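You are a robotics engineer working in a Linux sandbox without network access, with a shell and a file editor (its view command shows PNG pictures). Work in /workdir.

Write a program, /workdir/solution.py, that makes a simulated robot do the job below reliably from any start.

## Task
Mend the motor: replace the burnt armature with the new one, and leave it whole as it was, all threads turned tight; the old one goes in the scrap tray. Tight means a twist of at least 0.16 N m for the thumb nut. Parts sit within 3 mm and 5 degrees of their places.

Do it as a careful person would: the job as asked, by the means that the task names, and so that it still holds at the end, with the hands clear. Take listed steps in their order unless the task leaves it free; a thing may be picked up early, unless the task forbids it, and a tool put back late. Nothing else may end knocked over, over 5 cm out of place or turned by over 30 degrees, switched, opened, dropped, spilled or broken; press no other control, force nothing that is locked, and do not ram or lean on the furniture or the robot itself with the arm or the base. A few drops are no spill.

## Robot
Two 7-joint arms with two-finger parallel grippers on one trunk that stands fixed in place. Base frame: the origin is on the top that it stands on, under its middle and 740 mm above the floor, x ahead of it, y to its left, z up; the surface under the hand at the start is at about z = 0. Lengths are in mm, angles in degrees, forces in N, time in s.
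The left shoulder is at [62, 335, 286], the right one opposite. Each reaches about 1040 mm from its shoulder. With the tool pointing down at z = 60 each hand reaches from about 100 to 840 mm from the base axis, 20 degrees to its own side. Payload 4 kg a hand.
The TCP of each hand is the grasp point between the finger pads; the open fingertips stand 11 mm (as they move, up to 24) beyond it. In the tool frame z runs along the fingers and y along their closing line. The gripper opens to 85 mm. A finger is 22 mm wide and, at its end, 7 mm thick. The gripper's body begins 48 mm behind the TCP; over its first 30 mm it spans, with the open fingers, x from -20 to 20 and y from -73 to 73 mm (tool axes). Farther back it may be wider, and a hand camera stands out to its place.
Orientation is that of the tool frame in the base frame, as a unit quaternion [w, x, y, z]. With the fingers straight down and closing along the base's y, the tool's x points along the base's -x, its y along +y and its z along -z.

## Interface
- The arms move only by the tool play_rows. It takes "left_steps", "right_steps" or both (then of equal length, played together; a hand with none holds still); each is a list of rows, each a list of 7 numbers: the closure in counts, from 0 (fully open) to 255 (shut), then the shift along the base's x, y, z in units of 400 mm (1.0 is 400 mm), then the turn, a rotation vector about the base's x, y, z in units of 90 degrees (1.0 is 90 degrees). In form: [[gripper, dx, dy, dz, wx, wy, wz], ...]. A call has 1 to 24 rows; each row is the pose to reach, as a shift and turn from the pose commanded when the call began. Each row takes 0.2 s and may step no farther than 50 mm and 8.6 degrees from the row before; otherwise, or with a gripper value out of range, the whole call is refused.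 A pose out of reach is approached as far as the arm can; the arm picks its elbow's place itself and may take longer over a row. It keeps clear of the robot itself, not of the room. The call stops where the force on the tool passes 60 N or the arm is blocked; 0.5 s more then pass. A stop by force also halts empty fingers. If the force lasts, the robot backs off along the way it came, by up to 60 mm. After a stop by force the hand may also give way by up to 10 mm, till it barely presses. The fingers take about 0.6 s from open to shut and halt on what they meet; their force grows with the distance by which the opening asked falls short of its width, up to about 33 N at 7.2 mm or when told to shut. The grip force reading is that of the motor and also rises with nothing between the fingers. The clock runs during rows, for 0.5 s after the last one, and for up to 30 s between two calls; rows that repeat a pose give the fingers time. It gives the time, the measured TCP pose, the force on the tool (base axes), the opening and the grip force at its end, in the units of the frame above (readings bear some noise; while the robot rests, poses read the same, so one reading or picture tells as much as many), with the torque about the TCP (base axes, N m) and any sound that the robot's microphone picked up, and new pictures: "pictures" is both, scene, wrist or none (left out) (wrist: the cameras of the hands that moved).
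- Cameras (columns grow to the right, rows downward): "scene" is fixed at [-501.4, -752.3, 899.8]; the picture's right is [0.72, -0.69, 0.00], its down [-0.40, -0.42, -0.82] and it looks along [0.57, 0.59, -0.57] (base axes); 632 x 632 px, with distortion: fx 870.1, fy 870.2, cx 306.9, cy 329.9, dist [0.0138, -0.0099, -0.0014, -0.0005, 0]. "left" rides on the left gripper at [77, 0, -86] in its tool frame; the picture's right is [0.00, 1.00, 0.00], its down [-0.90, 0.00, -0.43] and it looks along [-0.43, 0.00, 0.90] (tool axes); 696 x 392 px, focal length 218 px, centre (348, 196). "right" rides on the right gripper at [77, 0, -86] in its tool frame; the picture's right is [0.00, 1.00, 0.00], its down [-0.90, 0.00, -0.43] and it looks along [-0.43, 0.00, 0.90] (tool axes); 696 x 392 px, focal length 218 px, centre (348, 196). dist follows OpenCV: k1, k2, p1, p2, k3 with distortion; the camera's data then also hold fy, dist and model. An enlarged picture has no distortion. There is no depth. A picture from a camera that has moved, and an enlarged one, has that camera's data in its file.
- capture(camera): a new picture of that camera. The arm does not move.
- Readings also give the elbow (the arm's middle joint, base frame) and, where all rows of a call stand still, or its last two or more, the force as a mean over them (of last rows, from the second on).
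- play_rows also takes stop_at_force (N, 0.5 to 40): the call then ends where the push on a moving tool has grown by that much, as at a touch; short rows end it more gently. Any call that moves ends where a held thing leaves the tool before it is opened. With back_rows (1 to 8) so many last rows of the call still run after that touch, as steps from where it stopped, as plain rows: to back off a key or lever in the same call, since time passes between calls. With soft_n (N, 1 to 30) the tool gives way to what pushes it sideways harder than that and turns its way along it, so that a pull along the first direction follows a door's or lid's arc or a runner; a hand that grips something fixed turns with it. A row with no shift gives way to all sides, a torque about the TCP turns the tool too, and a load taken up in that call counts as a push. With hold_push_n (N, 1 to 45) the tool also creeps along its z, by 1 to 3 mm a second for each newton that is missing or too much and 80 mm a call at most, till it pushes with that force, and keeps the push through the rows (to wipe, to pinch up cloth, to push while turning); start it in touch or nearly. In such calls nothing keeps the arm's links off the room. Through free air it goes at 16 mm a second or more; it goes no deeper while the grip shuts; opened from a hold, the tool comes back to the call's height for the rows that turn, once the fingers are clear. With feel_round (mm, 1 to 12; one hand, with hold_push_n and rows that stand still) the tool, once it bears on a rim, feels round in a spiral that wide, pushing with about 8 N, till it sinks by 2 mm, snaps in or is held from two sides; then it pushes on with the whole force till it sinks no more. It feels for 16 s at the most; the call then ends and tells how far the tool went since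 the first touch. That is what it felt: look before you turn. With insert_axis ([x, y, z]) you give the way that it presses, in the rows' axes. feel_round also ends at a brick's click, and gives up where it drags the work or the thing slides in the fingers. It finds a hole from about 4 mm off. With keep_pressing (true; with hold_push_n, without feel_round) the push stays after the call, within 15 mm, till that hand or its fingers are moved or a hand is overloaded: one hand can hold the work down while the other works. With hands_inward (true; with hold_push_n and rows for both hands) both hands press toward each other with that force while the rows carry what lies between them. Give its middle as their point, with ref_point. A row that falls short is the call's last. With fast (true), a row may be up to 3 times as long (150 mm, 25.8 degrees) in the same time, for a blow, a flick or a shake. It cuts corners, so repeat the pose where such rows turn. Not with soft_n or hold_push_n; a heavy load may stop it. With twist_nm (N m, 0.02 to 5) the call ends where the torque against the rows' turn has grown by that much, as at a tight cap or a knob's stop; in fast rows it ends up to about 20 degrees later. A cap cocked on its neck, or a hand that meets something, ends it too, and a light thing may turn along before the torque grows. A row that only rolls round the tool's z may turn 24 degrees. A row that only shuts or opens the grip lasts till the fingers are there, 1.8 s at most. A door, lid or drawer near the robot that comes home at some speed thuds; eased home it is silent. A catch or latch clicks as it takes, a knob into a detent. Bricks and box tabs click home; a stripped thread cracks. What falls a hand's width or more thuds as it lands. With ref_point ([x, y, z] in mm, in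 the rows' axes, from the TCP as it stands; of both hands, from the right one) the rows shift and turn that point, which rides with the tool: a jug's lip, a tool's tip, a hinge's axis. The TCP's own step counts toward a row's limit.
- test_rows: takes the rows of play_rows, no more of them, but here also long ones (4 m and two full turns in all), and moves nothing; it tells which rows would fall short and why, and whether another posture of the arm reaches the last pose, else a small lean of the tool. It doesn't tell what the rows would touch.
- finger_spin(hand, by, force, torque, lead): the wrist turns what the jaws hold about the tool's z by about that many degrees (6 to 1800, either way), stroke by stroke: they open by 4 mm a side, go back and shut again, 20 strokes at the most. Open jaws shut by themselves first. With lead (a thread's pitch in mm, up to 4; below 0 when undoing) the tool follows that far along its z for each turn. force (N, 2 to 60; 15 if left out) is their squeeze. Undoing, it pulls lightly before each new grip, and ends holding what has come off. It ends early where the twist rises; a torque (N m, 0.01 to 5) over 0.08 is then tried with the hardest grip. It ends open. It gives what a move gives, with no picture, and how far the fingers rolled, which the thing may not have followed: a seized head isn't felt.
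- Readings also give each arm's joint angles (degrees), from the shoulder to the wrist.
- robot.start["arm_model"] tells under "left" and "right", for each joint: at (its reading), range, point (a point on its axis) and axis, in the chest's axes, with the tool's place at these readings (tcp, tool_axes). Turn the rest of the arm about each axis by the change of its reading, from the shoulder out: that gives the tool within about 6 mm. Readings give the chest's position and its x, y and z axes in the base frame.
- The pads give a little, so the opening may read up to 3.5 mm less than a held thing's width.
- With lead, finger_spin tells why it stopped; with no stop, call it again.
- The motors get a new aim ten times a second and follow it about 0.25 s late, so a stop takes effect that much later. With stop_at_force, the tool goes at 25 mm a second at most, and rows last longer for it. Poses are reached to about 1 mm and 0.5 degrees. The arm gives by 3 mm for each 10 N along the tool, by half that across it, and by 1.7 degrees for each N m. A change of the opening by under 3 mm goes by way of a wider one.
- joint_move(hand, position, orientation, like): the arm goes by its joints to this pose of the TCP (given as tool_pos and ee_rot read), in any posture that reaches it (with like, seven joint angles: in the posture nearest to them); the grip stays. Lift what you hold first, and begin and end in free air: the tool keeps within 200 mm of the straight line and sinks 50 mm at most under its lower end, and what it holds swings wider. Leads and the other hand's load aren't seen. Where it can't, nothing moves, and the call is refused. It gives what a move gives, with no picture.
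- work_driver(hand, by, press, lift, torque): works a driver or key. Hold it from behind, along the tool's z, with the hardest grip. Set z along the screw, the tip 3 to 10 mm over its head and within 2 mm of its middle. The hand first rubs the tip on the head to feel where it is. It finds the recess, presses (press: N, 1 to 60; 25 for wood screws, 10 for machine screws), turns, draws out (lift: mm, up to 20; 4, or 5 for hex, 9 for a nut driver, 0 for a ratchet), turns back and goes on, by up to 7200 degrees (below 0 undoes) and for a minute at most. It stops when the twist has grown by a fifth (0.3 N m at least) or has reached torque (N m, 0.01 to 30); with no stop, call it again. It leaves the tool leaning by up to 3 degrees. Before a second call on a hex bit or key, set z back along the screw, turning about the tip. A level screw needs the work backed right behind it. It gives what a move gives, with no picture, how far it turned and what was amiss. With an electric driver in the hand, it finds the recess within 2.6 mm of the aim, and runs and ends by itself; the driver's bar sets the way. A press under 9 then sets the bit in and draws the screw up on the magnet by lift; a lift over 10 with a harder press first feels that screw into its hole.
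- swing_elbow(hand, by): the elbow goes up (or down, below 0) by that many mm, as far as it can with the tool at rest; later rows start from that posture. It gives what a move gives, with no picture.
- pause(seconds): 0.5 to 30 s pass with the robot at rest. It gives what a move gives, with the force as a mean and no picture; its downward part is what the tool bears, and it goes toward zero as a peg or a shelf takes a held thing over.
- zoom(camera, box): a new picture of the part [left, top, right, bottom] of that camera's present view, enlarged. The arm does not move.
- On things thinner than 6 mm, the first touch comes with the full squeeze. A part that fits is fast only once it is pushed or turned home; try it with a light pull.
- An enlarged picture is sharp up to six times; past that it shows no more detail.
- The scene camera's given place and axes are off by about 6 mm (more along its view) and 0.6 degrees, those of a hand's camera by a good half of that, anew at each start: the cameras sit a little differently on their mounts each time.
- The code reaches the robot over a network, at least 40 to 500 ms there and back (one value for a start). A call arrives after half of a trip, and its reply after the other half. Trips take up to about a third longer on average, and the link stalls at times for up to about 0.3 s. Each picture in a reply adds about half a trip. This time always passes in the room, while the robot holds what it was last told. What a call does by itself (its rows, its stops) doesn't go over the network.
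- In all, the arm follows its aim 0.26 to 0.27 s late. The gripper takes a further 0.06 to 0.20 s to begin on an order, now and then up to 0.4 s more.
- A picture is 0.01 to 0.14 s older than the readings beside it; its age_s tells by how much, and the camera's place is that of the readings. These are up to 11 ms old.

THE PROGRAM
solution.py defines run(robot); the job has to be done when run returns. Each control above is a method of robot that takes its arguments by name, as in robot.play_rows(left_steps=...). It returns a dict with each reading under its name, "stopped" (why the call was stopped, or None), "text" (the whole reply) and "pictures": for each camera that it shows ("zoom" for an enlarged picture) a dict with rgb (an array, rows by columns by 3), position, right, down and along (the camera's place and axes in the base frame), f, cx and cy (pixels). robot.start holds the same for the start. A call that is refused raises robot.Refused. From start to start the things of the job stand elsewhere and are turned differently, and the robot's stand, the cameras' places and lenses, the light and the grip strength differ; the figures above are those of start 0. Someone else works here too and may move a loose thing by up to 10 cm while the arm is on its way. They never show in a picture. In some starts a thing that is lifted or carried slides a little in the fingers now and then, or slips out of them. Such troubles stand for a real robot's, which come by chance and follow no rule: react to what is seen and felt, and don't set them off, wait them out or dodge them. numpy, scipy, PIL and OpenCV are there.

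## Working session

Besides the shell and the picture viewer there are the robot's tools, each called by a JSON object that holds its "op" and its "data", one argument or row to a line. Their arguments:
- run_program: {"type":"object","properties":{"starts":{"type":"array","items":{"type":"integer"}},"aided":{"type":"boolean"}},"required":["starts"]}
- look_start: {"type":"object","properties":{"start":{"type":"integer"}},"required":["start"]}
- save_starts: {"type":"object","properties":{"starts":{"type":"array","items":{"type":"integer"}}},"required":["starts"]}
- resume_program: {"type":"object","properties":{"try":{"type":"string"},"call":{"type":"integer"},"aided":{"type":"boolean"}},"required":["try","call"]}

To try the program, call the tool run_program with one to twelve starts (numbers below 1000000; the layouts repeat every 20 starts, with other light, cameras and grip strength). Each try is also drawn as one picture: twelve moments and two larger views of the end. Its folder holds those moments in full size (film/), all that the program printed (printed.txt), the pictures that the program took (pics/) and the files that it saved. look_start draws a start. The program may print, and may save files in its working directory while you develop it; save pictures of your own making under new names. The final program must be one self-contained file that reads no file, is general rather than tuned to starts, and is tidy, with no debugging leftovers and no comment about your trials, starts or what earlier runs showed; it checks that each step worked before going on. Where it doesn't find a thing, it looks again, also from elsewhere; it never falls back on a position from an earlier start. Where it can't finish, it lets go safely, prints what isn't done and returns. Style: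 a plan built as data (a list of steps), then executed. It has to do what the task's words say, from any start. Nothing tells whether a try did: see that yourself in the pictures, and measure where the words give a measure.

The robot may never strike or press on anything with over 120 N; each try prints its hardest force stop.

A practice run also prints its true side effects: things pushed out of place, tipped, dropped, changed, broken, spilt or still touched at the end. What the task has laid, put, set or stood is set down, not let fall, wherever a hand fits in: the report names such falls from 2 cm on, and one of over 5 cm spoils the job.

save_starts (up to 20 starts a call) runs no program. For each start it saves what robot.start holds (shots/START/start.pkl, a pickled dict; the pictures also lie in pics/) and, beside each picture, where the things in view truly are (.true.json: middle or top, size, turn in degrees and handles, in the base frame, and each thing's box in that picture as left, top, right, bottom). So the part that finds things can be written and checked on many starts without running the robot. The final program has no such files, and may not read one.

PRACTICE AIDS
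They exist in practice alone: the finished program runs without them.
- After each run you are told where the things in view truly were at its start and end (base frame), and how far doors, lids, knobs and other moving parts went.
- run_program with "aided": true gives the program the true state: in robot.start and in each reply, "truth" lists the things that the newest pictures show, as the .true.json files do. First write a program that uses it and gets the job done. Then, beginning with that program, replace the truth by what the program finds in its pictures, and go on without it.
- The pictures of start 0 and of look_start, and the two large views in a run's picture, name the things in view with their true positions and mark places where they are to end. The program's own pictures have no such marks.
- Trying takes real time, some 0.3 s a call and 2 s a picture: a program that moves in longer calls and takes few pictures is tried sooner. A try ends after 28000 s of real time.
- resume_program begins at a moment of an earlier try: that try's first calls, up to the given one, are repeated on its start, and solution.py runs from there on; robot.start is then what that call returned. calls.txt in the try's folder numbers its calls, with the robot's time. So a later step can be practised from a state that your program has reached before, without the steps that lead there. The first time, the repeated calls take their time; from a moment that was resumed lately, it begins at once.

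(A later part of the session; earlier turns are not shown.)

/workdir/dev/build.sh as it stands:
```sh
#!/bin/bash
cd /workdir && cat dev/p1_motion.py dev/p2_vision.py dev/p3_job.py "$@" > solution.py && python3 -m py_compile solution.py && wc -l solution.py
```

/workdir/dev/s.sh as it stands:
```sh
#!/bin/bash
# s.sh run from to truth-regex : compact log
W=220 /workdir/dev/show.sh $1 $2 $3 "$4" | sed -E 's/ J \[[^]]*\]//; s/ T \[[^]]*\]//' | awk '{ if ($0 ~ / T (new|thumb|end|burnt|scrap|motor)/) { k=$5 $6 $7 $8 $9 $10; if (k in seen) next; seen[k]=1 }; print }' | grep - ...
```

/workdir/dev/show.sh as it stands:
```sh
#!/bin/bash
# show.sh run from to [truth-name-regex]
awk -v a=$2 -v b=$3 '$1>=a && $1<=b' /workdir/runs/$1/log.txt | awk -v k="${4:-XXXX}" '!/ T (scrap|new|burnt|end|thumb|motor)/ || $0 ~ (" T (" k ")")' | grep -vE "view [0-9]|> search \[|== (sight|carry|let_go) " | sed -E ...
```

```bash
cd /workdir && for r in 053_start117 054_start119; do echo == $r; C=150 dev/s.sh $r 0 400 "end" | grep -E "!!|found|T end| push |stopped in|== (lay_aside|roll_over)" | head -50 | cut -c1-130; done
```

```text
== 053_start117
 1 694.8 T end bracket [411, -1, 7] -73.0 180
 3 697.6 == roll_over ['end bracket']
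 8 710.5 r 12 6.0 [410.2, -0.1, 48.5] F [-1.9, 0.6, 0.1] gap 41.6 0.1 stopped in row 12 (right hand): the force on the tool change
 8 710.5 !! descend Setback('the hand met something at the end bracket')
 10 716.1 == roll_over ['end bracket']
 10 716.1 push 0.0 left 195 -20 [420.2, -67, 26.7] [368.6, -15.4, 26.7]
 17 749.9 T end bracket [387, 47, 7] -90.0 180
 19 755.0 !! take Setback('the end bracket had to be pushed clear first')
 39 823.2 found end bracket BRACKET_FLIPPED [387.1, 46.4, 0, 89.6, 0, 0]
 39 823.2 == roll_over ['end bracket']
 47 844.7 r 5 6.0 [387.4, 47, 34] F [-0.1, -0.5, -0.4] gap 42.5 0.2 stopped in row 5 (right hand): the force on the tool changed b
 47 844.7 !! descend Setback('the hand met something at the end bracket')
 49 850.5 == roll_over ['end bracket']
 49 850.5 push 7.1 right 555 -20 [362.3, 110, 26.7] [381.2, 39.5, 26.7]
 55 884.3 T end bracket [405, -19, 7] -93.0 180
 57 889.3 !! take Setback('the end bracket had to be pushed clear first')
 76 954.5 found end bracket BRACKET_FLIPPED [404.7, -19.6, 0, 86.5, 0, 0]
 76 954.5 == roll_over ['end bracket']
 92 982.8 T end bracket [405, -19, 7] -94.0 180
 93 984.9 T end bracket [405, -19, 169] -94.0 180
 93 984.9 == lay_aside ['end bracket']
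 94 987.0 T end bracket [338, -158, 169] -89.0 179
 96 988.8 T end bracket [340, -250, 169] -89.0 179
 97 990.7 T end bracket [340, -251, 27] -89.0 179
 98 994.5 r 19 3.0 [339.9, -250.2, 27] F [-0.3, -0.5, -0.2] gap 26.0 38.0 stopped in row 16 (right hand): the force on the tool ch
 98 994.5 T end bracket [340, -250, 7] -89.0 179
 106 1011.8 T end bracket [400, -303, 7] -89.0 180
 107 1013.1 !! shut_on Setback('the fingers closed to 0 mm on the end bracket')
 126 1080.7 found end bracket BRACKET_FLIPPED [400.2, -302.7, 0, -269.1, 0, 0]
 126 1080.7 == roll_over ['end bracket']
 138 1103.3 T end bracket [400, -303, 165] -89.0 180
 138 1103.3 == lay_aside ['end bracket']
 139 1105.2 T end bracket [354, -141, 165] -75.0 180
 141 1107.0 T end bracket [330, -54, 165] -74.0 180
 142 1108.9 T end bracket [330, -54, 23] -74.0 180
 143 1112.3 r 19 3.0 [329.5, -54.5, 31.5] F [-0.1, 0.7, 0.9] gap 25.9 37.8 stopped in row 14 (right hand): the force on the tool c
 143 1112.3 T end bracket [329, -54, 7] -74.0 180
 159 1136.2 T end bracket [329, -54, 169] -74.0 180
 159 1136.2 == lay_aside ['end bracket']
 160 1137.8 T end bracket [354, -141, 168] -75.0 180
 161 1137.8 T end bracket [354, -141, 169] -75.0 180
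 162 1139.5 T end bracket [331, -56, 169] -74.0 180
 163 1141.5 T end bracket [330, -55, 27] -74.0 180
 164 1145.3 r 19 3.0 [330.2, -55.3, 27.5] F [0.1, 0.1, -0.6] gap 25.7 37.9 stopped in row 16 (right hand): the force on the tool c
 164 1145.3 T end bracket [330, -56, 7] -74.0 180
 174 1166.1 T end bracket [329, -55, 92] -74.0 180
 175 1169.8 T end bracket [333, -65, 101] -102.0 90
 176 1175.1 r 24 3.0 [327.4, -48.1, 58.5] F [0.6, 0.1, 0.6] gap 26.1 37.1 stopped in row 23 (right hand): the force on the tool ch
 176 1175.1 T end bracket [332, -66, 48] -82.0 90
 177 1176.2 T end bracket [332, -65, 48] -75.0 90
== 054_start119
 1 779.4 T end bracket [191, 262, 7] 55.0 180
 17 836.8 found end bracket BRACKET_FLIPPED [190.3, 261.9, 0, 55.1, 0, 0]
 17 836.8 == roll_over ['end bracket']
 17 836.8 push 5.4 right 300 -20 [174.6, 289.2, 26.7] [211.1, 226, 26.7]
 22 861.9 T end bracket [223, 210, 7] 30.0 180
 24 866.8 !! take Setback('the end bracket had to be pushed clear first')
 42 928.7 found end bracket BRACKET_FLIPPED [223.2, 209.5, 0, 30.8, 0, 0]
 42 928.7 == roll_over ['end bracket']
 57 951.9 T end bracket [223, 210, 7] 31.0 180
 58 954.0 T end bracket [223, 212, 164] 31.0 180
 58 954.0 == lay_aside ['end bracket']
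 59 958.4 T end bracket [323, -168, 164] -75.0 180
 61 960.1 T end bracket [346, -255, 166] -75.0 180
 62 962.1 T end bracket [343, -256, 25] -75.0 180
 63 965.5 r 19 3.0 [344.9, -255.2, 31.1] F [0, -0.3, 0.6] gap 25.9 32.2 stopped in row 14 (right hand): the force on the tool chan
 63 965.5 T end bracket [345, -256, 7] -75.0 180
 72 985.1 T end bracket [344, -257, 7] -75.0 180
 73 986.6 T end bracket [345, -258, 92] -75.0 180
 74 990.5 T end bracket [343, -248, 98] -154.0 90
 75 995.5 r 24 3.0 [347.7, -265.4, 58.7] F [-0.6, -0.4, -0.3] gap 25.9 32.6 stopped in row 22 (right hand): the force on the tool 
 75 995.5 T end bracket [343, -248, 48] -114.0 90
 76 997.1 T end bracket [343, -248, 48] -74.0 90
 83 1008.6 found end bracket BRACKET_ON_END [343.2, -250.7, 0, -74.4, 0, 0]
 83 1008.6 == roll_over ['end bracket']
 90 1026.4 T end bracket [344, -248, 48] -9.0 90
 91 1027.7 T end bracket [344, -248, 101] 64.0 90
 92 1031.5 T end bracket [344, -250, 104] 106.0 0
 93 1037.0 T end bracket [344, -250, 43] 106.0 0
 94 1040.2 r 14 3.0 [346.2, -258.9, 23.9] F [0.7, 0.7, 1.2] gap 26.1 32.8 stopped in row 13 (right hand): the force on the tool ch
 94 1040.2 T end bracket [344, -250, 17] 106.0 0
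 95 1041.3 T end bracket [343, -250, 7] 106.0 0
 102 1055.0 found end bracket BRACKET [343, -250.9, 0, 285.4, 0, 0]
 114 1079.3 T end bracket [341, -251, 168] 106.0 0
 115 1084.7 T end bracket [223, 8, 169] -105.0 0
 116 1086.4 T end bracket [201, 40, 169] -90.0 0
 118 1087.5 T end bracket [200, 40, 169] -90.0 0
 119 1089.0 T end bracket [199, 40, 154] -90.0 0
 120 1089.8 T end bracket [200, 40, 155] -90.0 0
 121 1092.6 r 10 6 [200.4, 39.6, 147.3] F [0.7, 0.2, 1] gap 26.0 32.6 stopped in row 10 (right hand): the force on the tool change
 121 1092.6 T end bracket [200, 40, 129] -90.0 0
```

```bash
cd /workdir && dev/build.sh dev/hook.py dev/t_slip.py
```

```text
1565 solution.py
```

{"op": "run_program", "data": {
  "starts": [124,125,126,127,128,129,130,131],
  "aided": true
}}

```text
start 124: the program ran to its end; ended at 434 s after 136 calls; force stops 0; side effects: mr nut1 is still touched; picture: runs/055_start124/film.png
truly, at the start (base frame, mm): new armature middle [110.0, -174.0, 59.0], turned -144.0 degrees; end bracket middle [200.0, 40.0, 129.0], turned -90.0 degrees; thumb nut middle [200.0, 76.0, 139.0], turned -90.0 degrees; thumb nut middle [200.0, 4.0, 139.0], turned -90.0 degrees; burnt armature middle [200.0, 40.0, 75.0], turned -90.0 degrees; scrap tray top [289.0, 182.0, 4.0], turned -53.0 degrees; motor leaflet middle [545.0, 77.0, 133.0], turned -97.0 degrees; drill motor middle [350.0, 405.0, 53.0], turned 90.0 degrees; scrap tray middle [289.0, 182.0, 14.0], turned -53.0 degrees; planet carrier middle [270.0, 365.0, 28.0], turned 140.0 degrees; planet carrier middle [190.0, 365.0, 28.0], turned 115.0 degrees; wooden parts board middle [270.0, 405.0, 28.0], turned -90.0 degrees; thrust washer middle [270.0, 445.0,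 27.0], turned 90.0 degrees; output spindle middle [190.0, 445.0, 43.0], turned 90.0 degrees
truly, at the end (base frame, mm): new armature middle [110.0, -174.0, 59.0], turned -144.0 degrees; end bracket middle [200.0, 40.0, 129.0], turned -90.0 degrees; thumb nut middle [199.0, 76.0, 169.0], turned 25.0 degrees; thumb nut middle [340.0, 85.0, 7.0], turned 57.0 degrees; burnt armature middle [200.0, 40.0, 75.0], turned -90.0 degrees; scrap tray top [289.0, 182.0, 4.0], turned -53.0 degrees; scrap tray middle [289.0, 182.0, 14.0], turned -53.0 degrees; wooden armature block middle [94.0, -116.0, 14.0], turned -88.0 degrees; planet carrier middle [190.0, 365.0, 28.0], turned 115.0 degrees; planet carrier middle [270.0, 365.0, 28.0], turned 140.0 degrees; drill motor middle [350.0, 405.0, 53.0], turned 90.0 degrees; motor leaflet middle [545.0, 77.0, 133.0], turned -97.0 degrees; gearbox leaflet middle [548.0, 580.0, 133.0], turned -90.0 degrees; wooden parts board middle [270.0, 405.0, 28.0], turned -90.0 degrees; output spindle middle [190.0, 445.0, 43.0], turned 90.0 degrees; thrust washer middle [270.0, 445.0, 27.0], turned 90.0 degrees
SLIP ('first nut', np.True_) [200.0, 4.0, 175.0] [((200, 4, 145), 0), ((200, 76, 139), 0)]
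SLIP ('second nut', np.True_) [200.0, 76.0, 178.0] [((200, 76, 145), 0), ((340, 85, 7), 0)]
unscrew the second nut: the second nut has slipped out of the fingers
lay the second nut aside: the place for the second nut is out of reach
lay the second nut aside: the place for the second nut is out of reach
lay the second nut aside: the place for the second nut is out of reach
lay the second nut aside: the place for the second nut is out of reach
lay the second nut aside: the place for the second nut is out of reach
lay the second nut aside: the place for the second nut is out of reach
lay the second nut aside: the place for the second nut is out of reach
lay the second nut aside: the place for the second nut is out of reach
lay the second nut aside: the place for the second nut is out of reach
lay the second nut aside: the place for the second nut is out of reach
lay the second nut aside: the place for the second nut is out of reach
lay the second nut aside: the place for the second nut is out of reach
let go safely: the place for the second nut is out of reach
let go safely: the place for the second nut is out of reach
let go safely: the place for the second nut is out of reach
let go safely: the place for the second nut is out of reach
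let go safely: the place for the second nut is out of reach
let go safely: the place for the second nut is out of reach
let go safely: the place for the second nut is out of reach
let go safely: the place for the second nut is out of reach
let go safely: the place for the second nut is out of reach
let go safely: the place for the second nut is out of reach
let go safely: the place for the second nut is out of reach
let go safely: the place for the second nut is out of reach
Not done: lay the second nut aside; lay the end bracket aside; look at the new armature again; look over the bench; put the burnt armature in the tray; put the new armature in; put the end bracket on; set the first nut on its stud; tighten the first nut; set the second nut on its stud; tighten the second nut; take the hands away

start 125: the program ran to its end; ended at 1380 s after 558 calls; force stops 0; side effects: none; picture: runs/055_start125/film.png
truly, at the start (base frame, mm): new armature middle [191.0, -181.0, 59.0], turned -5.0 degrees; end bracket middle [200.0, 40.0, 129.0], turned -90.0 degrees; thumb nut middle [200.0, 76.0, 139.0], turned -90.0 degrees; thumb nut middle [200.0, 4.0, 139.0], turned -90.0 degrees; burnt armature middle [200.0, 40.0, 75.0], turned -90.0 degrees; scrap tray top [221.0, 236.0, 4.0], turned -77.0 degrees; drill motor middle [350.0, 405.0, 53.0], turned 90.0 degrees; planet carrier middle [270.0, 365.0, 28.0], turned 140.0 degrees; motor leaflet middle [544.0, 97.0, 133.0], turned -96.0 degrees; scrap tray middle [221.0, 236.0, 14.0], turned -77.0 degrees; thrust washer middle [270.0, 445.0, 27.0], turned 90.0 degrees; wooden parts board middle [270.0, 405.0, 28.0], turned -90.0 degrees; planet carrier middle [190.0, 365.0, 28.0], turned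 115.0 degrees; output spindle middle [190.0, 445.0, 43.0], turned 90.0 degrees; wooden armature block middle [210.0, -115.0, 14.0], turned -90.0 degrees; gearbox leaflet middle [549.0, 580.0, 133.0], turned -90.0 degrees
truly, at the end (base frame, mm): new armature middle [200.0, 40.0, 75.0], turned 24.0 degrees; end bracket middle [200.0, 39.0, 129.0], turned -90.0 degrees; thumb nut middle [200.0, 76.0, 139.0], turned -31.0 degrees; thumb nut middle [200.0, 4.0, 139.0], turned 6.0 degrees; burnt armature middle [228.0, 245.0, 21.0], turned -88.0 degrees; scrap tray top [221.0, 236.0, 4.0], turned -77.0 degrees; drill motor middle [350.0, 405.0, 53.0], turned 90.0 degrees; gearbox leaflet middle [549.0, 580.0, 133.0], turned -90.0 degrees; planet carrier middle [270.0, 365.0, 28.0], turned 140.0 degrees; thrust washer middle [270.0, 445.0, 27.0], turned 90.0 degrees; wooden parts board middle [270.0, 405.0, 28.0], turned -90.0 degrees; output spindle middle [190.0, 445.0, 43.0], turned 90.0 degrees; motor leaflet middle [544.0, 97.0, 133.0], turned -96.0 degrees; planet carrier middle [190.0, 365.0, 28.0], turned 115.0 degrees
SLIP ('second nut', np.True_) [200.0, 76.0, 177.0] [((200, 76, 145), 0), ((305, 144, 7), 0)]
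SLIP ('end bracket', np.True_) [200.0, 40.0, 187.0] [((200, 40, 129), 0)]
lay the end bracket aside: the end bracket has slipped out of the fingers
SLIP ('burnt armature', np.True_) [201.0, 40.0, 160.0] [((200, 40, 75), 0)]
put the burnt armature in the tray: the burnt armature has slipped out of the fingers
SLIP ('new armature', np.False_) [205.0, -13.0, 274.0] [((141, -61, 17), 90)]
put the new armature in: the new armature has slipped out of the fingers
SLIP ('end bracket', np.False_) [317.0, -17.0, 187.0] [((313, -14, 7), 0)]
put the end bracket on: the end bracket has slipped out of the fingers
SLIP ('first nut', np.False_) [306.0, 144.0, 121.0] [((304, 142, 7), 0), ((339, 86, 7), 0)]
set the first nut on its stud: the first nut has slipped out of the fingers
The motor is mended.

start 126: the program ran to its end; ended at 1276 s after 568 calls; force stops 0; side effects: none; picture: runs/055_start126/film.png
truly, at the start (base frame, mm): new armature middle [237.0, -160.0, 59.0], turned 71.0 degrees; end bracket middle [200.0, 90.0, 129.0], turned -90.0 degrees; thumb nut middle [200.0, 126.0, 139.0], turned -90.0 degrees; thumb nut middle [200.0, 54.0, 139.0], turned -90.0 degrees; burnt armature middle [200.0, 90.0, 75.0], turned -90.0 degrees; scrap tray top [230.0, 264.0, 4.0], turned -61.0 degrees; motor leaflet middle [495.0, -24.0, 133.0], turned -106.0 degrees; wooden armature block middle [210.0, -65.0, 14.0], turned -90.0 degrees; drill motor middle [350.0, 455.0, 53.0], turned 90.0 degrees; planet carrier middle [270.0, 415.0, 28.0], turned 140.0 degrees; scrap tray middle [230.0, 264.0, 14.0], turned -61.0 degrees; planet carrier middle [190.0, 415.0, 28.0], turned 115.0 degrees; thrust washer middle [270.0, 495.0, 27.0], turned 90.0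 degrees; wooden parts board middle [270.0, 455.0, 28.0], turned -90.0 degrees; output spindle middle [190.0, 495.0, 43.0], turned 90.0 degrees
truly, at the end (base frame, mm): new armature middle [200.0, 90.0, 75.0], turned 116.0 degrees; end bracket middle [200.0, 91.0, 129.0], turned -90.0 degrees; thumb nut middle [200.0, 126.0, 139.0], turned -108.0 degrees; thumb nut middle [200.0, 54.0, 139.0], turned -127.0 degrees; burnt armature middle [228.0, 244.0, 21.0], turned 134.0 degrees; scrap tray top [231.0, 260.0, 4.0], turned -59.0 degrees; drill motor middle [350.0, 455.0, 53.0], turned 90.0 degrees; gearbox leaflet middle [549.0, 630.0, 133.0], turned -90.0 degrees; planet carrier middle [270.0, 415.0, 28.0], turned 140.0 degrees; thrust washer middle [270.0, 495.0, 27.0], turned 90.0 degrees; wooden parts board middle [270.0, 455.0, 28.0], turned -90.0 degrees; output spindle middle [190.0, 495.0, 43.0], turned 90.0 degrees; planet carrier middle [190.0, 415.0, 28.0], turned 115.0 degrees
SLIP ('first nut', np.True_) [200.0, 55.0, 175.0] [((200, 54, 145), 0), ((200, 126, 139), 0)]
unscrew the first nut: the first nut has slipped out of the fingers
SLIP ('second nut', np.True_) [200.0, 126.0, 190.0] [((200, 126, 145), 0), ((290, -30, 7), 0)]
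unscrew the second nut: the second nut has slipped out of the fingers
SLIP ('end bracket', np.True_) [200.0, 90.0, 164.0] [((200, 90, 129), 0)]
lay the end bracket aside: the end bracket has slipped out of the fingers
SLIP ('burnt armature', np.True_) [200.0, 90.0, 191.0] [((200, 90, 75), 0)]
put the burnt armature in the tray: the burnt armature has slipped out of the fingers
SLIP ('end bracket', np.False_) [336.0, 155.0, 164.0] [((331, 158, 13), 90)]
put the end bracket on: the end bracket has slipped out of the fingers
The motor is mended.

start 127: the program ran to its end; ended at 1752 s after 718 calls; force stops 0; side effects: none; picture: runs/055_start127/film.png
truly, at the start (base frame, mm): new armature middle [296.0, -142.0, 59.0], turned -45.0 degrees; end bracket middle [200.0, 40.0, 129.0], turned -90.0 degrees; thumb nut middle [200.0, 76.0, 139.0], turned -90.0 degrees; thumb nut middle [200.0, 4.0, 139.0], turned -90.0 degrees; burnt armature middle [200.0, 40.0, 75.0], turned -90.0 degrees; scrap tray top [225.0, 220.0, 4.0], turned -89.0 degrees; drill motor middle [350.0, 405.0, 53.0], turned 90.0 degrees; motor leaflet middle [552.0, 56.0, 133.0], turned -87.0 degrees; planet carrier middle [270.0, 365.0, 28.0], turned 140.0 degrees; scrap tray middle [225.0, 220.0, 14.0], turned -89.0 degrees; wooden parts board middle [270.0, 405.0, 28.0], turned -90.0 degrees; thrust washer middle [270.0, 445.0, 27.0], turned 90.0 degrees; planet carrier middle [190.0, 365.0, 28.0], turned 115.0 degrees; wooden armature block middle [210.0, -115.0, 14.0], turned -90.0 degrees; output spindle middle [190.0, 445.0, 43.0], turned 90.0 degrees; gearbox leaflet middle [548.0, 580.0, 133.0], turned -90.0 degrees
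truly, at the end (base frame, mm): new armature middle [200.0, 40.0, 75.0], turned -80.0 degrees; end bracket middle [199.0, 39.0, 129.0], turned -90.0 degrees; thumb nut middle [345.0, -258.0, 7.0], turned -30.0 degrees; thumb nut middle [249.0, 68.0, 7.0], turned 52.0 degrees; burnt armature middle [234.0, 215.0, 21.0], turned 91.0 degrees; scrap tray top [225.0, 220.0, 4.0], turned -89.0 degrees; drill motor middle [350.0, 405.0, 53.0], turned 90.0 degrees; gearbox leaflet middle [548.0, 580.0, 133.0], turned -90.0 degrees; planet carrier middle [270.0, 365.0, 28.0], turned 140.0 degrees; thrust washer middle [270.0, 445.0, 27.0], turned 90.0 degrees; wooden parts board middle [270.0, 405.0, 28.0], turned -90.0 degrees; output spindle middle [190.0, 445.0, 43.0], turned 90.0 degrees; planet carrier middle [190.0, 365.0, 28.0], turned 115.0 degrees
SLIP ('end bracket', np.True_) [200.0, 40.0, 187.0] [((200, 40, 129), 0)]
lay the end bracket aside: the end bracket has slipped out of the fingers
SLIP ('burnt armature', np.True_) [200.0, 40.0, 194.0] [((200, 40, 75), 0)]
put the burnt armature in the tray: the burnt armature has slipped out of the fingers
SLIP ('new armature', np.False_) [259.0, -58.0, 274.0] [((258, -4, 17), 90)]
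put the new armature in: the new armature has slipped out of the fingers
put the new armature in: the hand met something at the new armature
put the new armature in: the new armature had to be pushed clear first
put the new armature in: the new armature had to be pushed clear first
put the new armature in: the hand met something at the new armature
put the new armature in: the new armature had to be pushed clear first
put the new armature in: the hand met something at the new armature
put the new armature in: the new armature had to be pushed clear first
put the new armature in: what the right hand held has slipped out
SLIP ('end bracket', np.False_) [338.0, 8.0, 187.0] [((357, -1, 7), 180)]
put the end bracket on: the end bracket has slipped out of the fingers
put the end bracket on: what the right hand held has slipped out
put the end bracket on: what the right hand held has slipped out
SLIP ('first nut', np.False_) [262.0, 58.0, 190.0] [((258, 56, 7), 0), ((345, -258, 7), 0)]
set the first nut on its stud: the first nut has slipped out of the fingers
set the first nut on its stud: the hand met something at the first nut
set the first nut on its stud: the hand met something at the first nut
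set the first nut on its stud: the hand met something at the first nut
set the first nut on its stud: the hand met something at the first nut
set the first nut on its stud: the first nut had to be pushed clear first
set the first nut on its stud: the hand met something at the first nut
set the first nut on its stud: the hand met something at the first nut
set the first nut on its stud: the hand met something at the first nut
set the first nut on its stud: the hand met something at the first nut
set the first nut on its stud: the first nut had to be pushed clear first
set the first nut on its stud: the first nut had to be pushed clear first
Not done: set the first nut on its stud; tighten the first nut; set the second nut on its stud; tighten the second nut; take the hands away

start 128: the program ran to its end; ended at 1649 s after 687 calls; force stops 0; side effects: none; picture: runs/055_start128/film.png
truly, at the start (base frame, mm): new armature middle [136.0, -11.0, 59.0], turned 57.0 degrees; end bracket middle [200.0, -10.0, 129.0], turned -90.0 degrees; thumb nut middle [200.0, 26.0, 139.0], turned -90.0 degrees; thumb nut middle [200.0, -46.0, 139.0], turned -90.0 degrees; burnt armature middle [200.0, -10.0, 75.0], turned -90.0 degrees; scrap tray top [213.0, 165.0, 4.0], turned -82.0 degrees; drill motor middle [350.0, 355.0, 53.0], turned 90.0 degrees; motor leaflet middle [542.0, -18.0, 133.0], turned -83.0 degrees; planet carrier middle [270.0, 315.0, 28.0], turned 140.0 degrees; gearbox leaflet middle [549.0, 530.0, 133.0], turned -90.0 degrees; wooden parts board middle [270.0, 355.0, 28.0], turned -90.0 degrees; thrust washer middle [270.0, 395.0, 27.0], turned 90.0 degrees; wooden armature block middle [210.0, -165.0, 14.0], turned -90.0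 degrees; scrap tray middle [213.0, 165.0, 14.0], turned -82.0 degrees; planet carrier middle [190.0, 315.0, 28.0], turned 115.0 degrees; output spindle middle [190.0, 395.0, 43.0], turned 90.0 degrees
truly, at the end (base frame, mm): new armature middle [200.0, -10.0, 75.0], turned 146.0 degrees; end bracket middle [199.0, -10.0, 129.0], turned -90.0 degrees; thumb nut middle [200.0, 26.0, 139.0], turned -114.0 degrees; thumb nut middle [200.0, -46.0, 139.0], turned 8.0 degrees; burnt armature middle [205.0, 166.0, 21.0], turned -83.0 degrees; scrap tray top [213.0, 165.0, 4.0], turned -82.0 degrees; gearbox leaflet middle [549.0, 530.0, 133.0], turned -90.0 degrees; drill motor middle [350.0, 355.0, 53.0], turned 90.0 degrees; thrust washer middle [270.0, 395.0, 27.0], turned 90.0 degrees; planet carrier middle [270.0, 315.0, 28.0], turned 140.0 degrees; wooden parts board middle [270.0, 355.0, 28.0], turned -90.0 degrees; output spindle middle [190.0, 395.0, 43.0], turned 90.0 degrees
SLIP ('first nut', np.True_) [201.0, -45.0, 190.0] [((200, 26, 139), 0), ((298, -51, 7), 180)]
lay the first nut aside: the first nut has slipped out of the fingers
SLIP ('second nut', np.True_) [203.0, 25.0, 190.0] [((200, 26, 145), 0), ((298, -51, 7), 180)]
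lay the second nut aside: the second nut has slipped out of the fingers
SLIP ('new armature', np.False_) [140.0, -11.0, 274.0] [((136, -11, 59), 0)]
put the new armature in: the new armature has slipped out of the fingers
SLIP ('end bracket', np.False_) [327.0, -136.0, 187.0] [((327, -138, 7), 0)]
put the end bracket on: the end bracket has slipped out of the fingers
SLIP ('first nut', np.False_) [298.0, -51.0, 142.0] [((299, -50, 7), 180), ((330, 66, 7), 0)]
set the first nut on its stud: the first nut has slipped out of the fingers
set the first nut on its stud: what the right hand held has slipped out
set the first nut on its stud: the fingers closed to 0 mm on the first nut
set the first nut on its stud: what the left hand held has slipped out
set the first nut on its stud: the first nut has slipped out of the fingers
set the first nut on its stud: the first nut has slipped out of the fingers
The motor is mended.

start 129: the program ran to its end; ended at 1252 s after 549 calls; force stops 0; side effects: none; picture: runs/055_start129/film.png
truly, at the start (base frame, mm): new armature middle [272.0, -138.0, 59.0], turned -86.0 degrees; end bracket middle [200.0, -60.0, 129.0], turned -90.0 degrees; thumb nut middle [200.0, -24.0, 139.0], turned -90.0 degrees; thumb nut middle [200.0, -96.0, 139.0], turned -90.0 degrees; burnt armature middle [200.0, -60.0, 75.0], turned -90.0 degrees; scrap tray top [210.0, 120.0, 4.0], turned -115.0 degrees; motor leaflet middle [470.0, -173.0, 133.0], turned -89.0 degrees; drill motor middle [350.0, 305.0, 53.0], turned 90.0 degrees; planet carrier middle [270.0, 265.0, 28.0], turned 140.0 degrees; scrap tray middle [210.0, 120.0, 14.0], turned -115.0 degrees; wooden parts board middle [270.0, 305.0, 28.0], turned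 -90.0 degrees; thrust washer middle [270.0, 345.0, 27.0], turned 90.0 degrees; wooden armature block middle [210.0, -215.0, 14.0], turned -90.0 degrees
truly, at the end (base frame, mm): new armature middle [200.0, -60.0, 75.0], turned -115.0 degrees; end bracket middle [200.0, -60.0, 129.0], turned -90.0 degrees; thumb nut middle [200.0, -24.0, 139.0], turned 25.0 degrees; thumb nut middle [200.0, -96.0, 139.0], turned 69.0 degrees; burnt armature middle [215.0, 113.0, 21.0], turned 65.0 degrees; scrap tray top [210.0, 120.0, 4.0], turned -115.0 degrees; gearbox leaflet middle [549.0, 480.0, 133.0], turned -90.0 degrees; drill motor middle [350.0, 305.0, 53.0], turned 90.0 degrees; motor leaflet middle [470.0, -173.0, 133.0], turned -89.0 degrees; thrust washer middle [270.0, 345.0, 27.0], turned 90.0 degrees; planet carrier middle [270.0, 265.0, 28.0], turned 140.0 degrees; wooden parts board middle [270.0, 305.0, 28.0], turned -90.0 degrees; output spindle middle [190.0, 345.0, 43.0], turned 90.0 degrees
SLIP ('first nut', np.True_) [200.0, -96.0, 171.0] [((200, -96, 145), 0), ((200, -24, 139), 0)]
SLIP ('second nut', np.True_) [200.0, -24.0, 190.0] [((200, -24, 145), 0), ((345, 99, 7), 0)]
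unscrew the second nut: the second nut has slipped out of the fingers
SLIP ('end bracket', np.True_) [200.0, -59.0, 187.0] [((201, -60, 129), 0)]
lay the end bracket aside: the end bracket has slipped out of the fingers
SLIP ('burnt armature', np.True_) [201.0, -60.0, 191.0] [((200, -60, 75), 0)]
put the burnt armature in the tray: the burnt armature has slipped out of the fingers
SLIP ('end bracket', np.False_) [264.0, -31.0, 187.0] [((267, -10, 7), 0)]
put the end bracket on: the end bracket has slipped out of the fingers
put the end bracket on: the hand met something at the end bracket
put the end bracket on: the end bracket had to be pushed clear first
SLIP ('second nut', np.False_) [350.0, 144.0, 121.0] [((200, -96, 139), 0), ((349, 144, 7), 0)]
set the second nut on its stud: the second nut has slipped out of the fingers
The motor is mended.

start 130: the program ran to its end; ended at 1589 s after 682 calls; force stops 0; side effects: gb board was pushed out of place; gb spindle was pushed out of place; picture: runs/055_start130/film.png
truly, at the start (base frame, mm): new armature middle [264.0, -124.0, 59.0], turned 1.0 degrees; end bracket middle [200.0, -60.0, 129.0], turned -90.0 degrees; thumb nut middle [200.0, -24.0, 139.0], turned -90.0 degrees; thumb nut middle [200.0, -96.0, 139.0], turned -90.0 degrees; burnt armature middle [200.0, -60.0, 75.0], turned -90.0 degrees; scrap tray top [226.0, 106.0, 4.0], turned -81.0 degrees; motor leaflet middle [490.0, -88.0, 133.0], turned -102.0 degrees; wooden armature block middle [210.0, -215.0, 14.0], turned -90.0 degrees; drill motor middle [350.0, 305.0, 53.0], turned 90.0 degrees
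truly, at the end (base frame, mm): new armature middle [200.0, -60.0, 75.0], turned 91.0 degrees; end bracket middle [200.0, -60.0, 129.0], turned 90.0 degrees; thumb nut middle [200.0, -24.0, 139.0], turned -94.0 degrees; thumb nut middle [200.0, -96.0, 139.0], turned 171.0 degrees; burnt armature middle [236.0, 106.0, 21.0], turned -82.0 degrees; scrap tray top [226.0, 106.0, 4.0], turned -81.0 degrees; gearbox leaflet middle [549.0, 480.0, 133.0], turned -90.0 degrees; drill motor middle [275.0, 282.0, 53.0], turned 69.0 degrees; ring gear middle [335.0, 605.0, 22.0], turned 90.0 degrees; motor leaflet middle [490.0, -88.0, 133.0], turned -102.0 degrees; thrust washer middle [215.0, 346.0, 27.0], turned 69.0 degrees
SLIP ('first nut', np.True_) [230.0, -58.0, 190.0] [((200, -24, 139), 0), ((226, -123, 12), 90)]
lay the first nut aside: the first nut has slipped out of the fingers
lay the second nut aside: what the right hand held has slipped out
SLIP ('burnt armature', np.True_) [200.0, -59.0, 169.0] [((200, -60, 75), 0)]
put the burnt armature in the tray: the burnt armature has slipped out of the fingers
SLIP ('end bracket', np.False_) [222.0, -58.0, 187.0] [((306, -36, 7), 0)]
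put the end bracket on: the end bracket has slipped out of the fingers
set the first nut on its stud: the first nut had to be pushed clear first
set the first nut on its stud: the first nut had to be pushed clear first
set the first nut on its stud: the hand met something at the first nut
set the first nut on its stud: the first nut had to be pushed clear first
SLIP ('first nut', np.False_) [285.0, -96.0, 144.0] [((287, -97, 12), 90), ((325, 17, 7), 0)]
set the first nut on its stud: the first nut has slipped out of the fingers
set the first nut on its stud: the first nut is out of reach
SLIP ('second nut', np.False_) [324.0, 17.0, 121.0] [((200, -96, 139), 0), ((327, 19, 7), 0)]
set the second nut on its stud: the second nut has slipped out of the fingers
The motor is mended.

start 131: the program ran to its end; ended at 1689 s after 701 calls; force stops 0; side effects: none; picture: runs/055_start131/film.png
truly, at the start (base frame, mm): new armature middle [142.0, -79.0, 59.0], turned -144.0 degrees; end bracket middle [200.0, -60.0, 129.0], turned -90.0 degrees; thumb nut middle [200.0, -24.0, 139.0], turned -90.0 degrees; thumb nut middle [200.0, -96.0, 139.0], turned -90.0 degrees; burnt armature middle [200.0, -60.0, 75.0], turned -90.0 degrees; scrap tray top [132.0, 119.0, 4.0], turned -75.0 degrees; motor leaflet middle [481.0, -169.0, 133.0], turned -79.0 degrees; wooden armature block middle [210.0, -215.0, 14.0], turned -90.0 degrees; drill motor middle [350.0, 305.0, 53.0], turned 90.0 degrees; planet carrier middle [270.0, 265.0, 28.0], turned 140.0 degrees
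truly, at the end (base frame, mm): new armature middle [200.0, -60.0, 75.0], turned 146.0 degrees; end bracket middle [199.0, -59.0, 137.0], turned -90.0 degrees; thumb nut middle [318.0, -46.0, 7.0], turned -84.0 degrees; thumb nut middle [342.0, 135.0, 7.0], turned -106.0 degrees; burnt armature middle [141.0, 123.0, 21.0], turned 95.0 degrees; scrap tray top [132.0, 119.0, 4.0], turned -75.0 degrees; gearbox leaflet middle [549.0, 480.0, 133.0], turned -90.0 degrees; drill motor middle [350.0, 305.0, 53.0], turned 90.0 degrees; motor leaflet middle [488.0, -170.0, 133.0], turned -80.0 degrees; thrust washer middle [270.0, 345.0, 27.0], turned 90.0 degrees; planet carrier middle [270.0, 265.0, 28.0], turned 140.0 degrees; wooden parts board middle [270.0, 305.0, 28.0], turned -90.0 degrees; output spindle middle [190.0, 345.0, 43.0], turned 90.0 degrees
SLIP ('first nut', np.True_) [217.0, -81.0, 190.0] [((200, -24, 139), 0), ((353, -87, 7), 180)]
lay the first nut aside: the first nut has slipped out of the fingers
SLIP ('second nut', np.True_) [203.0, -24.0, 190.0] [((329, -57, 7), 0), ((353, -87, 7), 180)]
lay the second nut aside: the second nut has slipped out of the fingers
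SLIP ('end bracket', np.True_) [201.0, -60.0, 174.0] [((200, -60, 129), 0)]
lay the end bracket aside: the end bracket has slipped out of the fingers
SLIP ('burnt armature', np.True_) [200.0, -60.0, 154.0] [((200, -60, 75), 0)]
put the burnt armature in the tray: the burnt armature has slipped out of the fingers
put the new armature in: what the right hand held has slipped out
put the new armature in: what the right hand held has slipped out
put the new armature in: what the right hand held has slipped out
put the new armature in: what the right hand held has slipped out
SLIP ('new armature', np.False_) [313.0, -174.0, 192.0] [((312, -161, 17), 90)]
put the new armature in: the new armature has slipped out of the fingers
set the first nut on its stud: the hand met something at the first nut
set the first nut on its stud: the hand met something at the first nut
set the first nut on its stud: the hand met something at the first nut
set the first nut on its stud: the hand met something at the first nut
set the first nut on its stud: the first nut had to be pushed clear first
set the first nut on its stud: the first nut had to be pushed clear first
set the first nut on its stud: the first nut had to be pushed clear first
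set the first nut on its stud: the hand met something at the first nut
SLIP ('first nut', np.False_) [330.0, -25.0, 188.0] [((318, -46, 7), 0), ((333, -28, 7), 180)]
set the first nut on its stud: the first nut has slipped out of the fingers
set the first nut on its stud: the hand met something at the first nut
set the first nut on its stud: the first nut is not where it was
set the first nut on its stud: the first nut is not where it was
Not done: set the first nut on its stud; tighten the first nut; set the second nut on its stud; tighten the second nut; take the hands away
```

```bash
cd /workdir; C=160 dev/s.sh 055_start124 120 140 "XX" | head -30; echo ======; C=170 dev/s.sh 055_start127 530 640 "XX" | grep -E "!!|found| push |stopped in|STEP" | cut -c1-120 | head -40
```

```text
 120 408.9 r 2 [199.6, 76.5, 190.3] F [-0.2, -0.5, -0.2] gap 34.2 0.0 
 121 408.9 == descend ['right', 'second nut', '']
 122 411.1 r 6 6.0 [200.1, 76, 166.1] F [0.9, -0.3, 0.3] gap 34.2 0.0 
 123 412.9 r 3 [199.8, 76.2, 166.7] F [1.2, 0.7, 0.4] gap 23.7 40.1 
 124 417.6 r 20 [200.1, 76.1, 167.1] F [0.1, -0.6, 0.3] gap 23.5 39.6 
 124 417.6 == lift ['right', 'second nut', '']
 125 419.1 r 8 6.0 [199.7, 76.1, 167] F [0.1, 0.5, 0.1] gap 23.5 39.9 stopped in row 4 (right hand): the force on the tool changed by as much as was asked; the 
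 126 420.1 r 1 [199.7, 76.1, 167] F [-1.2, 0.5, -0.4] gap 23.5 40.0 
 127 426.0 r 22 [199.2, 76.2, 166.7] F [1.4, 1.1, 0.2] gap 23.5 39.4 
 128 430.7 r 20 [200.1, 76.1, 166.8] F [0.9, -0.3, 1.3] gap 23.5 39.4 
 128 430.7 == lift ['right', 'second nut', '']
 129 433.1 r 8 6.0 [200.2, 75.8, 177.9] F [-0.3, 0, -0.1] gap 23.5 39.4 
 130 434.0 r 1 [199.1, 75.7, 190.6] F [0.4, 0.1, -0.5] gap 23.5 39.9 
 130 434.0 #### STEP lay the second nut aside
 130 434.0 == lay_aside ['second nut']
 130 434.0 == unscrew ['second nut']
 130 434.0 == roomy_heading ['right', 'second nut', '', '', '']
 130 434.0 !! roomy_heading Setback('the place for the second nut is out of reach')
 130 434.0 == recover []
 130 434.0 == lay_aside ['second nut']
 130 434.0 == unscrew ['second nut']
 130 434.0 == roomy_heading ['right', 'second nut', '', '', '']
 130 434.0 !! roomy_heading Setback('the place for the second nut is out of reach')
 130 434.0 == recover []
 130 434.0 == lay_aside ['second nut']
 130 434.0 == unscrew ['second nut']
 130 434.0 == roomy_heading ['right', 'second nut', '', '', '']
 130 434.0 !! roomy_heading Setback('the place for the second nut is out of reach')
 130 434.0 == recover []
 130 434.0 == lay_aside ['second nut']
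======
 530 1343.4 r 7 [307.3, 6.8, 159] F [-0.9, -0.6, -0.3] gap 0.1 27.2 stopped in row 7 (right hand): the held thing left t
 530 1343.4 !! lift Setback('what the right hand held has slipped out')
 537 1354.6 found end bracket BRACKET [304.8, 7.5, 0, 84.5, 0, 0]
 560 1389.3 r 10 6 [200.8, 39, 147.8] F [0.3, 0.1, 1.5] gap 26.1 32.6 stopped in row 10 (right hand): the force on the t
 563 1392.5 #### STEP set the first nut on its stud
 580 1419.2 !! carry Setback('the first nut has slipped out of the fingers')
 611 1496.8 found first nut NUT [258.1, 56.5, 0, 89.9, 0, 0]
 616 1512.7 r 12 6.0 [258.1, 56.5, 52.4] F [-0.3, -0.5, 1] gap 39.9 0.0 stopped in row 12 (right hand): the force on the
 616 1512.7 !! descend Setback('the hand met something at the first nut')
 623 1529.0 r 12 6.0 [260.3, 56.4, 86.4] F [2.7, 0.6, -0.1] gap 39.9 0.0 stopped in row 4 (right hand): the force on the
 623 1529.0 !! descend Setback('the hand met something at the first nut')
 630 1547.4 r 12 6.0 [259.7, 56.9, 62.1] F [3, 3, -0.7] gap 39.9 0.0 stopped in row 10 (right hand): the force on the to
 630 1547.4 !! descend Setback('the hand met something at the first nut')
 636 1561.3 r 24 6.0 [257.5, 54.9, 112.7] F [0.2, -0.3, 0.1] gap 39.9 0.1 stopped in row 21 (right hand): the force on t
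 636 1561.3 !! descend Setback('the hand met something at the first nut')
 638 1565.5 push 10.5 left 210 20 [279.7, 34, 26.7] [279.7, 107, 26.7]
```

```bash
cd /workdir && C=170 dev/s.sh 055_start130 200 700 "XX" | grep -E "!!|found| push |stopped in|STEP|== (lay_aside|roll_over|set_down)" | cut -c1-120 | head -70
```

```text
 221 570.4 r 14 2.5 [208.9, 101.3, 109.1] F [0.3, 0.1, -3.3] gap 22.8 40.9 stopped in row 11 (right hand): the force on 
 232 594.0 found burnt armature LYING [228.3, 105.1, 4, 187.9, 0, 0]
 232 594.0 #### STEP put the new armature in
 253 631.9 r 6 10 [199.7, -59.2, 128.1] F [0.7, 0.2, -3.4] gap 22.7 40.9 stopped in row 6 (right hand): the force on the
 256 634.9 #### STEP put the end bracket on
 268 656.2 !! carry Setback('the end bracket has slipped out of the fingers')
 287 717.7 found end bracket BRACKET [305.8, -36.1, 0, 139.4, 0, 0]
 306 748.0 r 10 6 [200.1, -60.9, 147.1] F [0.3, 0.6, -0.3] gap 26.1 40.9 stopped in row 10 (right hand): the force on th
 309 751.1 #### STEP set the first nut on its stud
 309 751.1 push 352.5 left 255 -40 [396.4, 245.9, 22.9] [325.9, 227, 22.9]
 314 777.0 l 18 5.0 [397.3, 245.7, 25.3] F [-0.2, 0, 1] gap 0.0 31.1 stopped in row 18 (left hand): the force on the too
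 318 787.2 !! take Setback('the first nut had to be pushed clear first')
 327 807.3 found first nut NUT [339.7, 260.5, 6.8, 176.7, 80.3, 9.5]
 327 807.3 push 192.7 left 270 -40 [347.5, 249.5, 22.9] [284.3, 213, 22.9]
 332 832.3 l 18 5.0 [346.9, 248.9, 25.3] F [-0.6, -1, 0.6] gap 0.1 33.4 stopped in row 18 (left hand): the force on the 
 334 837.3 l 18 10.0 [294.8, 216, 27.5] F [1.4, -1.3, 1.4] gap 0.1 33.0 stopped in row 18 (left hand): the force on the 
 336 842.2 !! take Setback('the first nut had to be pushed clear first')
 361 908.4 found first nut NUT_ON_RIM [224.4, -121, 0, 282.8, 0, 0]
 361 908.4 == roll_over ['first nut']
 367 925.8 r 10 6.0 [224.8, -122.8, 60.5] F [-0.1, -1.1, 1.3] gap 39.8 0.0 stopped in row 10 (right hand): the force on 
 367 925.8 !! descend Setback('the hand met something at the first nut')
 369 930.8 == roll_over ['first nut']
 369 930.8 push 76.5 left 285 -20 [198.5, -139, 26.7] [269, -120.1, 26.7]
 378 969.0 !! take Setback('the first nut had to be pushed clear first')
 402 1031.9 found first nut NUT_ON_RIM [284.7, -95.3, 0, 306.8, 0, 0]
 402 1031.9 == roll_over ['first nut']
 414 1056.2 !! lift Setback('the first nut has slipped out of the fingers')
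 420 1067.4 found first nut NUT_ON_RIM [286.4, -94.9, 0, 297.9, 0, 0]
 420 1067.4 == roll_over ['first nut']
 434 1092.0 == lay_aside ['first nut']
 437 1096.0 == set_down ['first nut', '']
 439 1101.4 r 19 3.0 [344.9, -389.8, 28.4] F [0.7, 0.1, 0.4] gap 22.9 40.4 stopped in row 15 (right hand): the force on 
 455 1124.0 == lay_aside ['first nut']
 458 1127.2 == set_down ['first nut', '']
 460 1132.9 r 19 3.0 [345.5, -389.5, 28.3] F [0, 0.4, 1] gap 23.2 40.6 stopped in row 16 (right hand): the force on the 
 462 1136.0 !! approach Setback('the first nut is out of reach')
 463 1137.9 == roll_over ['first nut']
 479 1159.7 == lay_aside ['first nut']
 482 1162.9 == set_down ['first nut', '']
 484 1168.7 r 19 3.0 [345.5, -390.3, 25] F [-1.6, -0.7, -0.1] gap 22.7 41.0 stopped in row 17 (right hand): the force on
 498 1189.5 == lay_aside ['first nut']
 501 1192.5 == set_down ['first nut', '']
 503 1198.0 r 19 3.0 [345.6, -389.9, 28.3] F [0.1, 0.2, 1.1] gap 23.3 41.0 stopped in row 16 (right hand): the force on 
 516 1230.2 r 14 3.0 [348.6, -397.8, 25.4] F [-0.7, 0.3, 1] gap 23.5 40.3 stopped in row 12 (right hand): the force on t
 524 1241.4 found first nut NUT [344.2, -384.7, 0, -71.3, 0, 0]
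 545 1272.3 r 9 4 [200.3, -95.4, 166.1] F [-0.1, -0.7, 0.3] gap 23.1 40.8 stopped in row 7 (right hand): the force on th
 548 1274.5 #### STEP tighten the first nut
 573 1383.0 r 20 0.15 [200.8, -96.4, 159.2] F [1.2, 1.2, 0.7] gap 23.2 40.8 stopped in row 3 (right hand): the torque gr
 580 1391.0 #### STEP set the second nut on its stud
 596 1413.2 !! lift Setback('the second nut has slipped out of the fingers')
 602 1423.8 found second nut NUT [327.4, 19.6, 0, 0, 0, 0]
 624 1455.9 r 9 4 [200.1, -24.1, 166.1] F [-0.1, 0.7, 0.3] gap 23.3 40.6 stopped in row 9 (right hand): the force on the
 627 1458.2 #### STEP tighten the second nut
 652 1568.8 r 21 0.15 [200, -23.8, 160.3] F [-1.1, 1.9, 0.5] gap 23.1 40.8 stopped in row 3 (right hand): the torque gre
 664 1582.4 #### STEP take the hands away
```

```bash
cd /workdir && C=170 dev/s.sh 055_start131 150 700 "end|leaflet|motor" | grep -E "!!|found| push |STEP|T end|T motor" | cut -c1-110 | head -90
```

```text
 150 500.1 T end bracket [200, -60, 129] -90.0 0
 150 500.1 T motor leaflet [481, -169, 133] -79.0 0
 157 507.4 T end bracket [201, -60, 129] -90.0 0
 158 510.7 T end bracket [200, -60, 129] -91.0 0
 159 514.2 !! lift Setback('the end bracket has slipped out of the fingers')
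 166 524.7 found end bracket BRACKET [200.5, -59.7, 122, 89.3, 0, 0]
 181 543.7 T end bracket [201, -60, 156] -91.0 0
 182 544.7 T end bracket [201, -60, 168] -91.0 0
 183 546.9 T end bracket [294, 61, 165] -121.0 0
 185 548.6 T end bracket [320, 104, 166] -121.0 0
 186 550.6 T end bracket [319, 103, 24] -121.0 0
 187 554.2 T end bracket [320, 104, 7] -121.0 0
 189 558.1 #### STEP look at the new armature again
 194 566.4 found new armature ARMATURE [141.7, -78.5, 0, 0, 0, 0]
 194 566.4 #### STEP look over the bench
 202 581.6 #### STEP put the burnt armature in the tray
 216 608.6 !! lift Setback('the burnt armature has slipped out of the fingers')
 222 617.2 found burnt armature ARMATURE [200.1, -59.7, 16, 89.9, 0, 0]
 250 670.5 found burnt armature LYING [133.3, 123.3, 4, 184.4, 0, 0]
 250 670.5 #### STEP put the new armature in
 262 691.5 !! lift Setback('what the right hand held has slipped out')
 268 700.2 found new armature ARMATURE [142.9, -77.9, 0, 0, 0, 0]
 281 722.4 !! lift Setback('what the right hand held has slipped out')
 287 731.1 found new armature ARMATURE [142.6, -77.7, 0, 0, 0, 0]
 302 756.8 !! lift Setback('what the right hand held has slipped out')
 308 765.4 found new armature ARMATURE [142.7, -79.3, 0, 0, 0, 0]
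 318 784.5 !! lift Setback('what the right hand held has slipped out')
 336 839.2 found new armature LYING [131.2, -4.6, 0, -78.9, 0, 0]
 368 897.9 !! carry Setback('the new armature has slipped out of the fingers')
 374 911.0 found new armature LYING [316.6, -167.1, 0, -79.2, 0, 0]
 435 1025.7 found new armature ARMATURE [300.4, -153.6, 0, 281.8, 0, 0]
 454 1064.7 #### STEP put the end bracket on
 468 1088.2 T end bracket [320, 103, 169] -121.0 0
 469 1090.7 T end bracket [199, -61, 168] -90.0 0
 470 1090.7 T end bracket [199, -60, 168] -90.0 0
 472 1093.7 T end bracket [200, -60, 154] -90.0 0
 473 1094.7 T end bracket [200, -59, 154] -90.0 0
 474 1095.7 T end bracket [199, -60, 154] -90.0 0
 478 1101.4 T end bracket [200, -59, 129] -90.0 0
 481 1104.8 #### STEP set the first nut on its stud
 488 1121.1 !! descend Setback('the hand met something at the first nut')
 500 1154.3 T motor leaflet [483, -170, 133] -79.0 0
 500 1154.3 !! descend Setback('the hand met something at the first nut')
 511 1184.4 T motor leaflet [484, -170, 133] -80.0 0
 511 1184.4 !! descend Setback('the hand met something at the first nut')
 522 1214.0 T motor leaflet [488, -170, 133] -80.0 0
 522 1214.0 !! descend Setback('the hand met something at the first nut')
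 524 1220.0 push 100.9 left 570 -20 [331.2, -65.3, 26.7] [331.2, -138.3, 26.7]
 529 1245.5 !! take Setback('the first nut had to be pushed clear first')
 537 1262.3 found first nut NUT_FLIPPED [353.3, -86.6, 0, 0, 0, 0]
 537 1262.3 push 150.5 left 555 -20 [338.3, -59.8, 26.7] [319.4, -130.3, 26.7]
 545 1300.0 T end bracket [199, -59, 137] -90.0 13
 545 1300.0 !! take Setback('the first nut had to be pushed clear first')
 553 1317.5 found first nut NUT_FLIPPED [353, -86.2, 0, 0, 0, 0]
 553 1317.5 push 154.4 left 195 -20 [353.5, -116.9, 26.7] [334.6, -46.4, 26.7]
 562 1359.6 !! take Setback('the first nut had to be pushed clear first')
 582 1418.1 found first nut NUT_FLIPPED [340.6, -29.6, 0, 0, 0, 0]
 589 1437.0 !! descend Setback('the hand met something at the first nut')
 604 1473.3 T end bracket [199, -59, 137] -90.0 14
 607 1484.5 !! carry Setback('the first nut has slipped out of the fingers')
 616 1507.1 found first nut NUT_FLIPPED [333, -27.2, 0, 0, 0, 0]
 623 1525.4 !! descend Setback('the hand met something at the first nut')
 655 1609.0 !! sight Setback('the first nut is not where it was')
 673 1661.9 found first nut NUT [342.3, 136.5, 0, 211.2, 0, 0]
 679 1676.8 !! sight Setback('the first nut is not where it was')
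 679 1676.8 #### STEP let go safely
```

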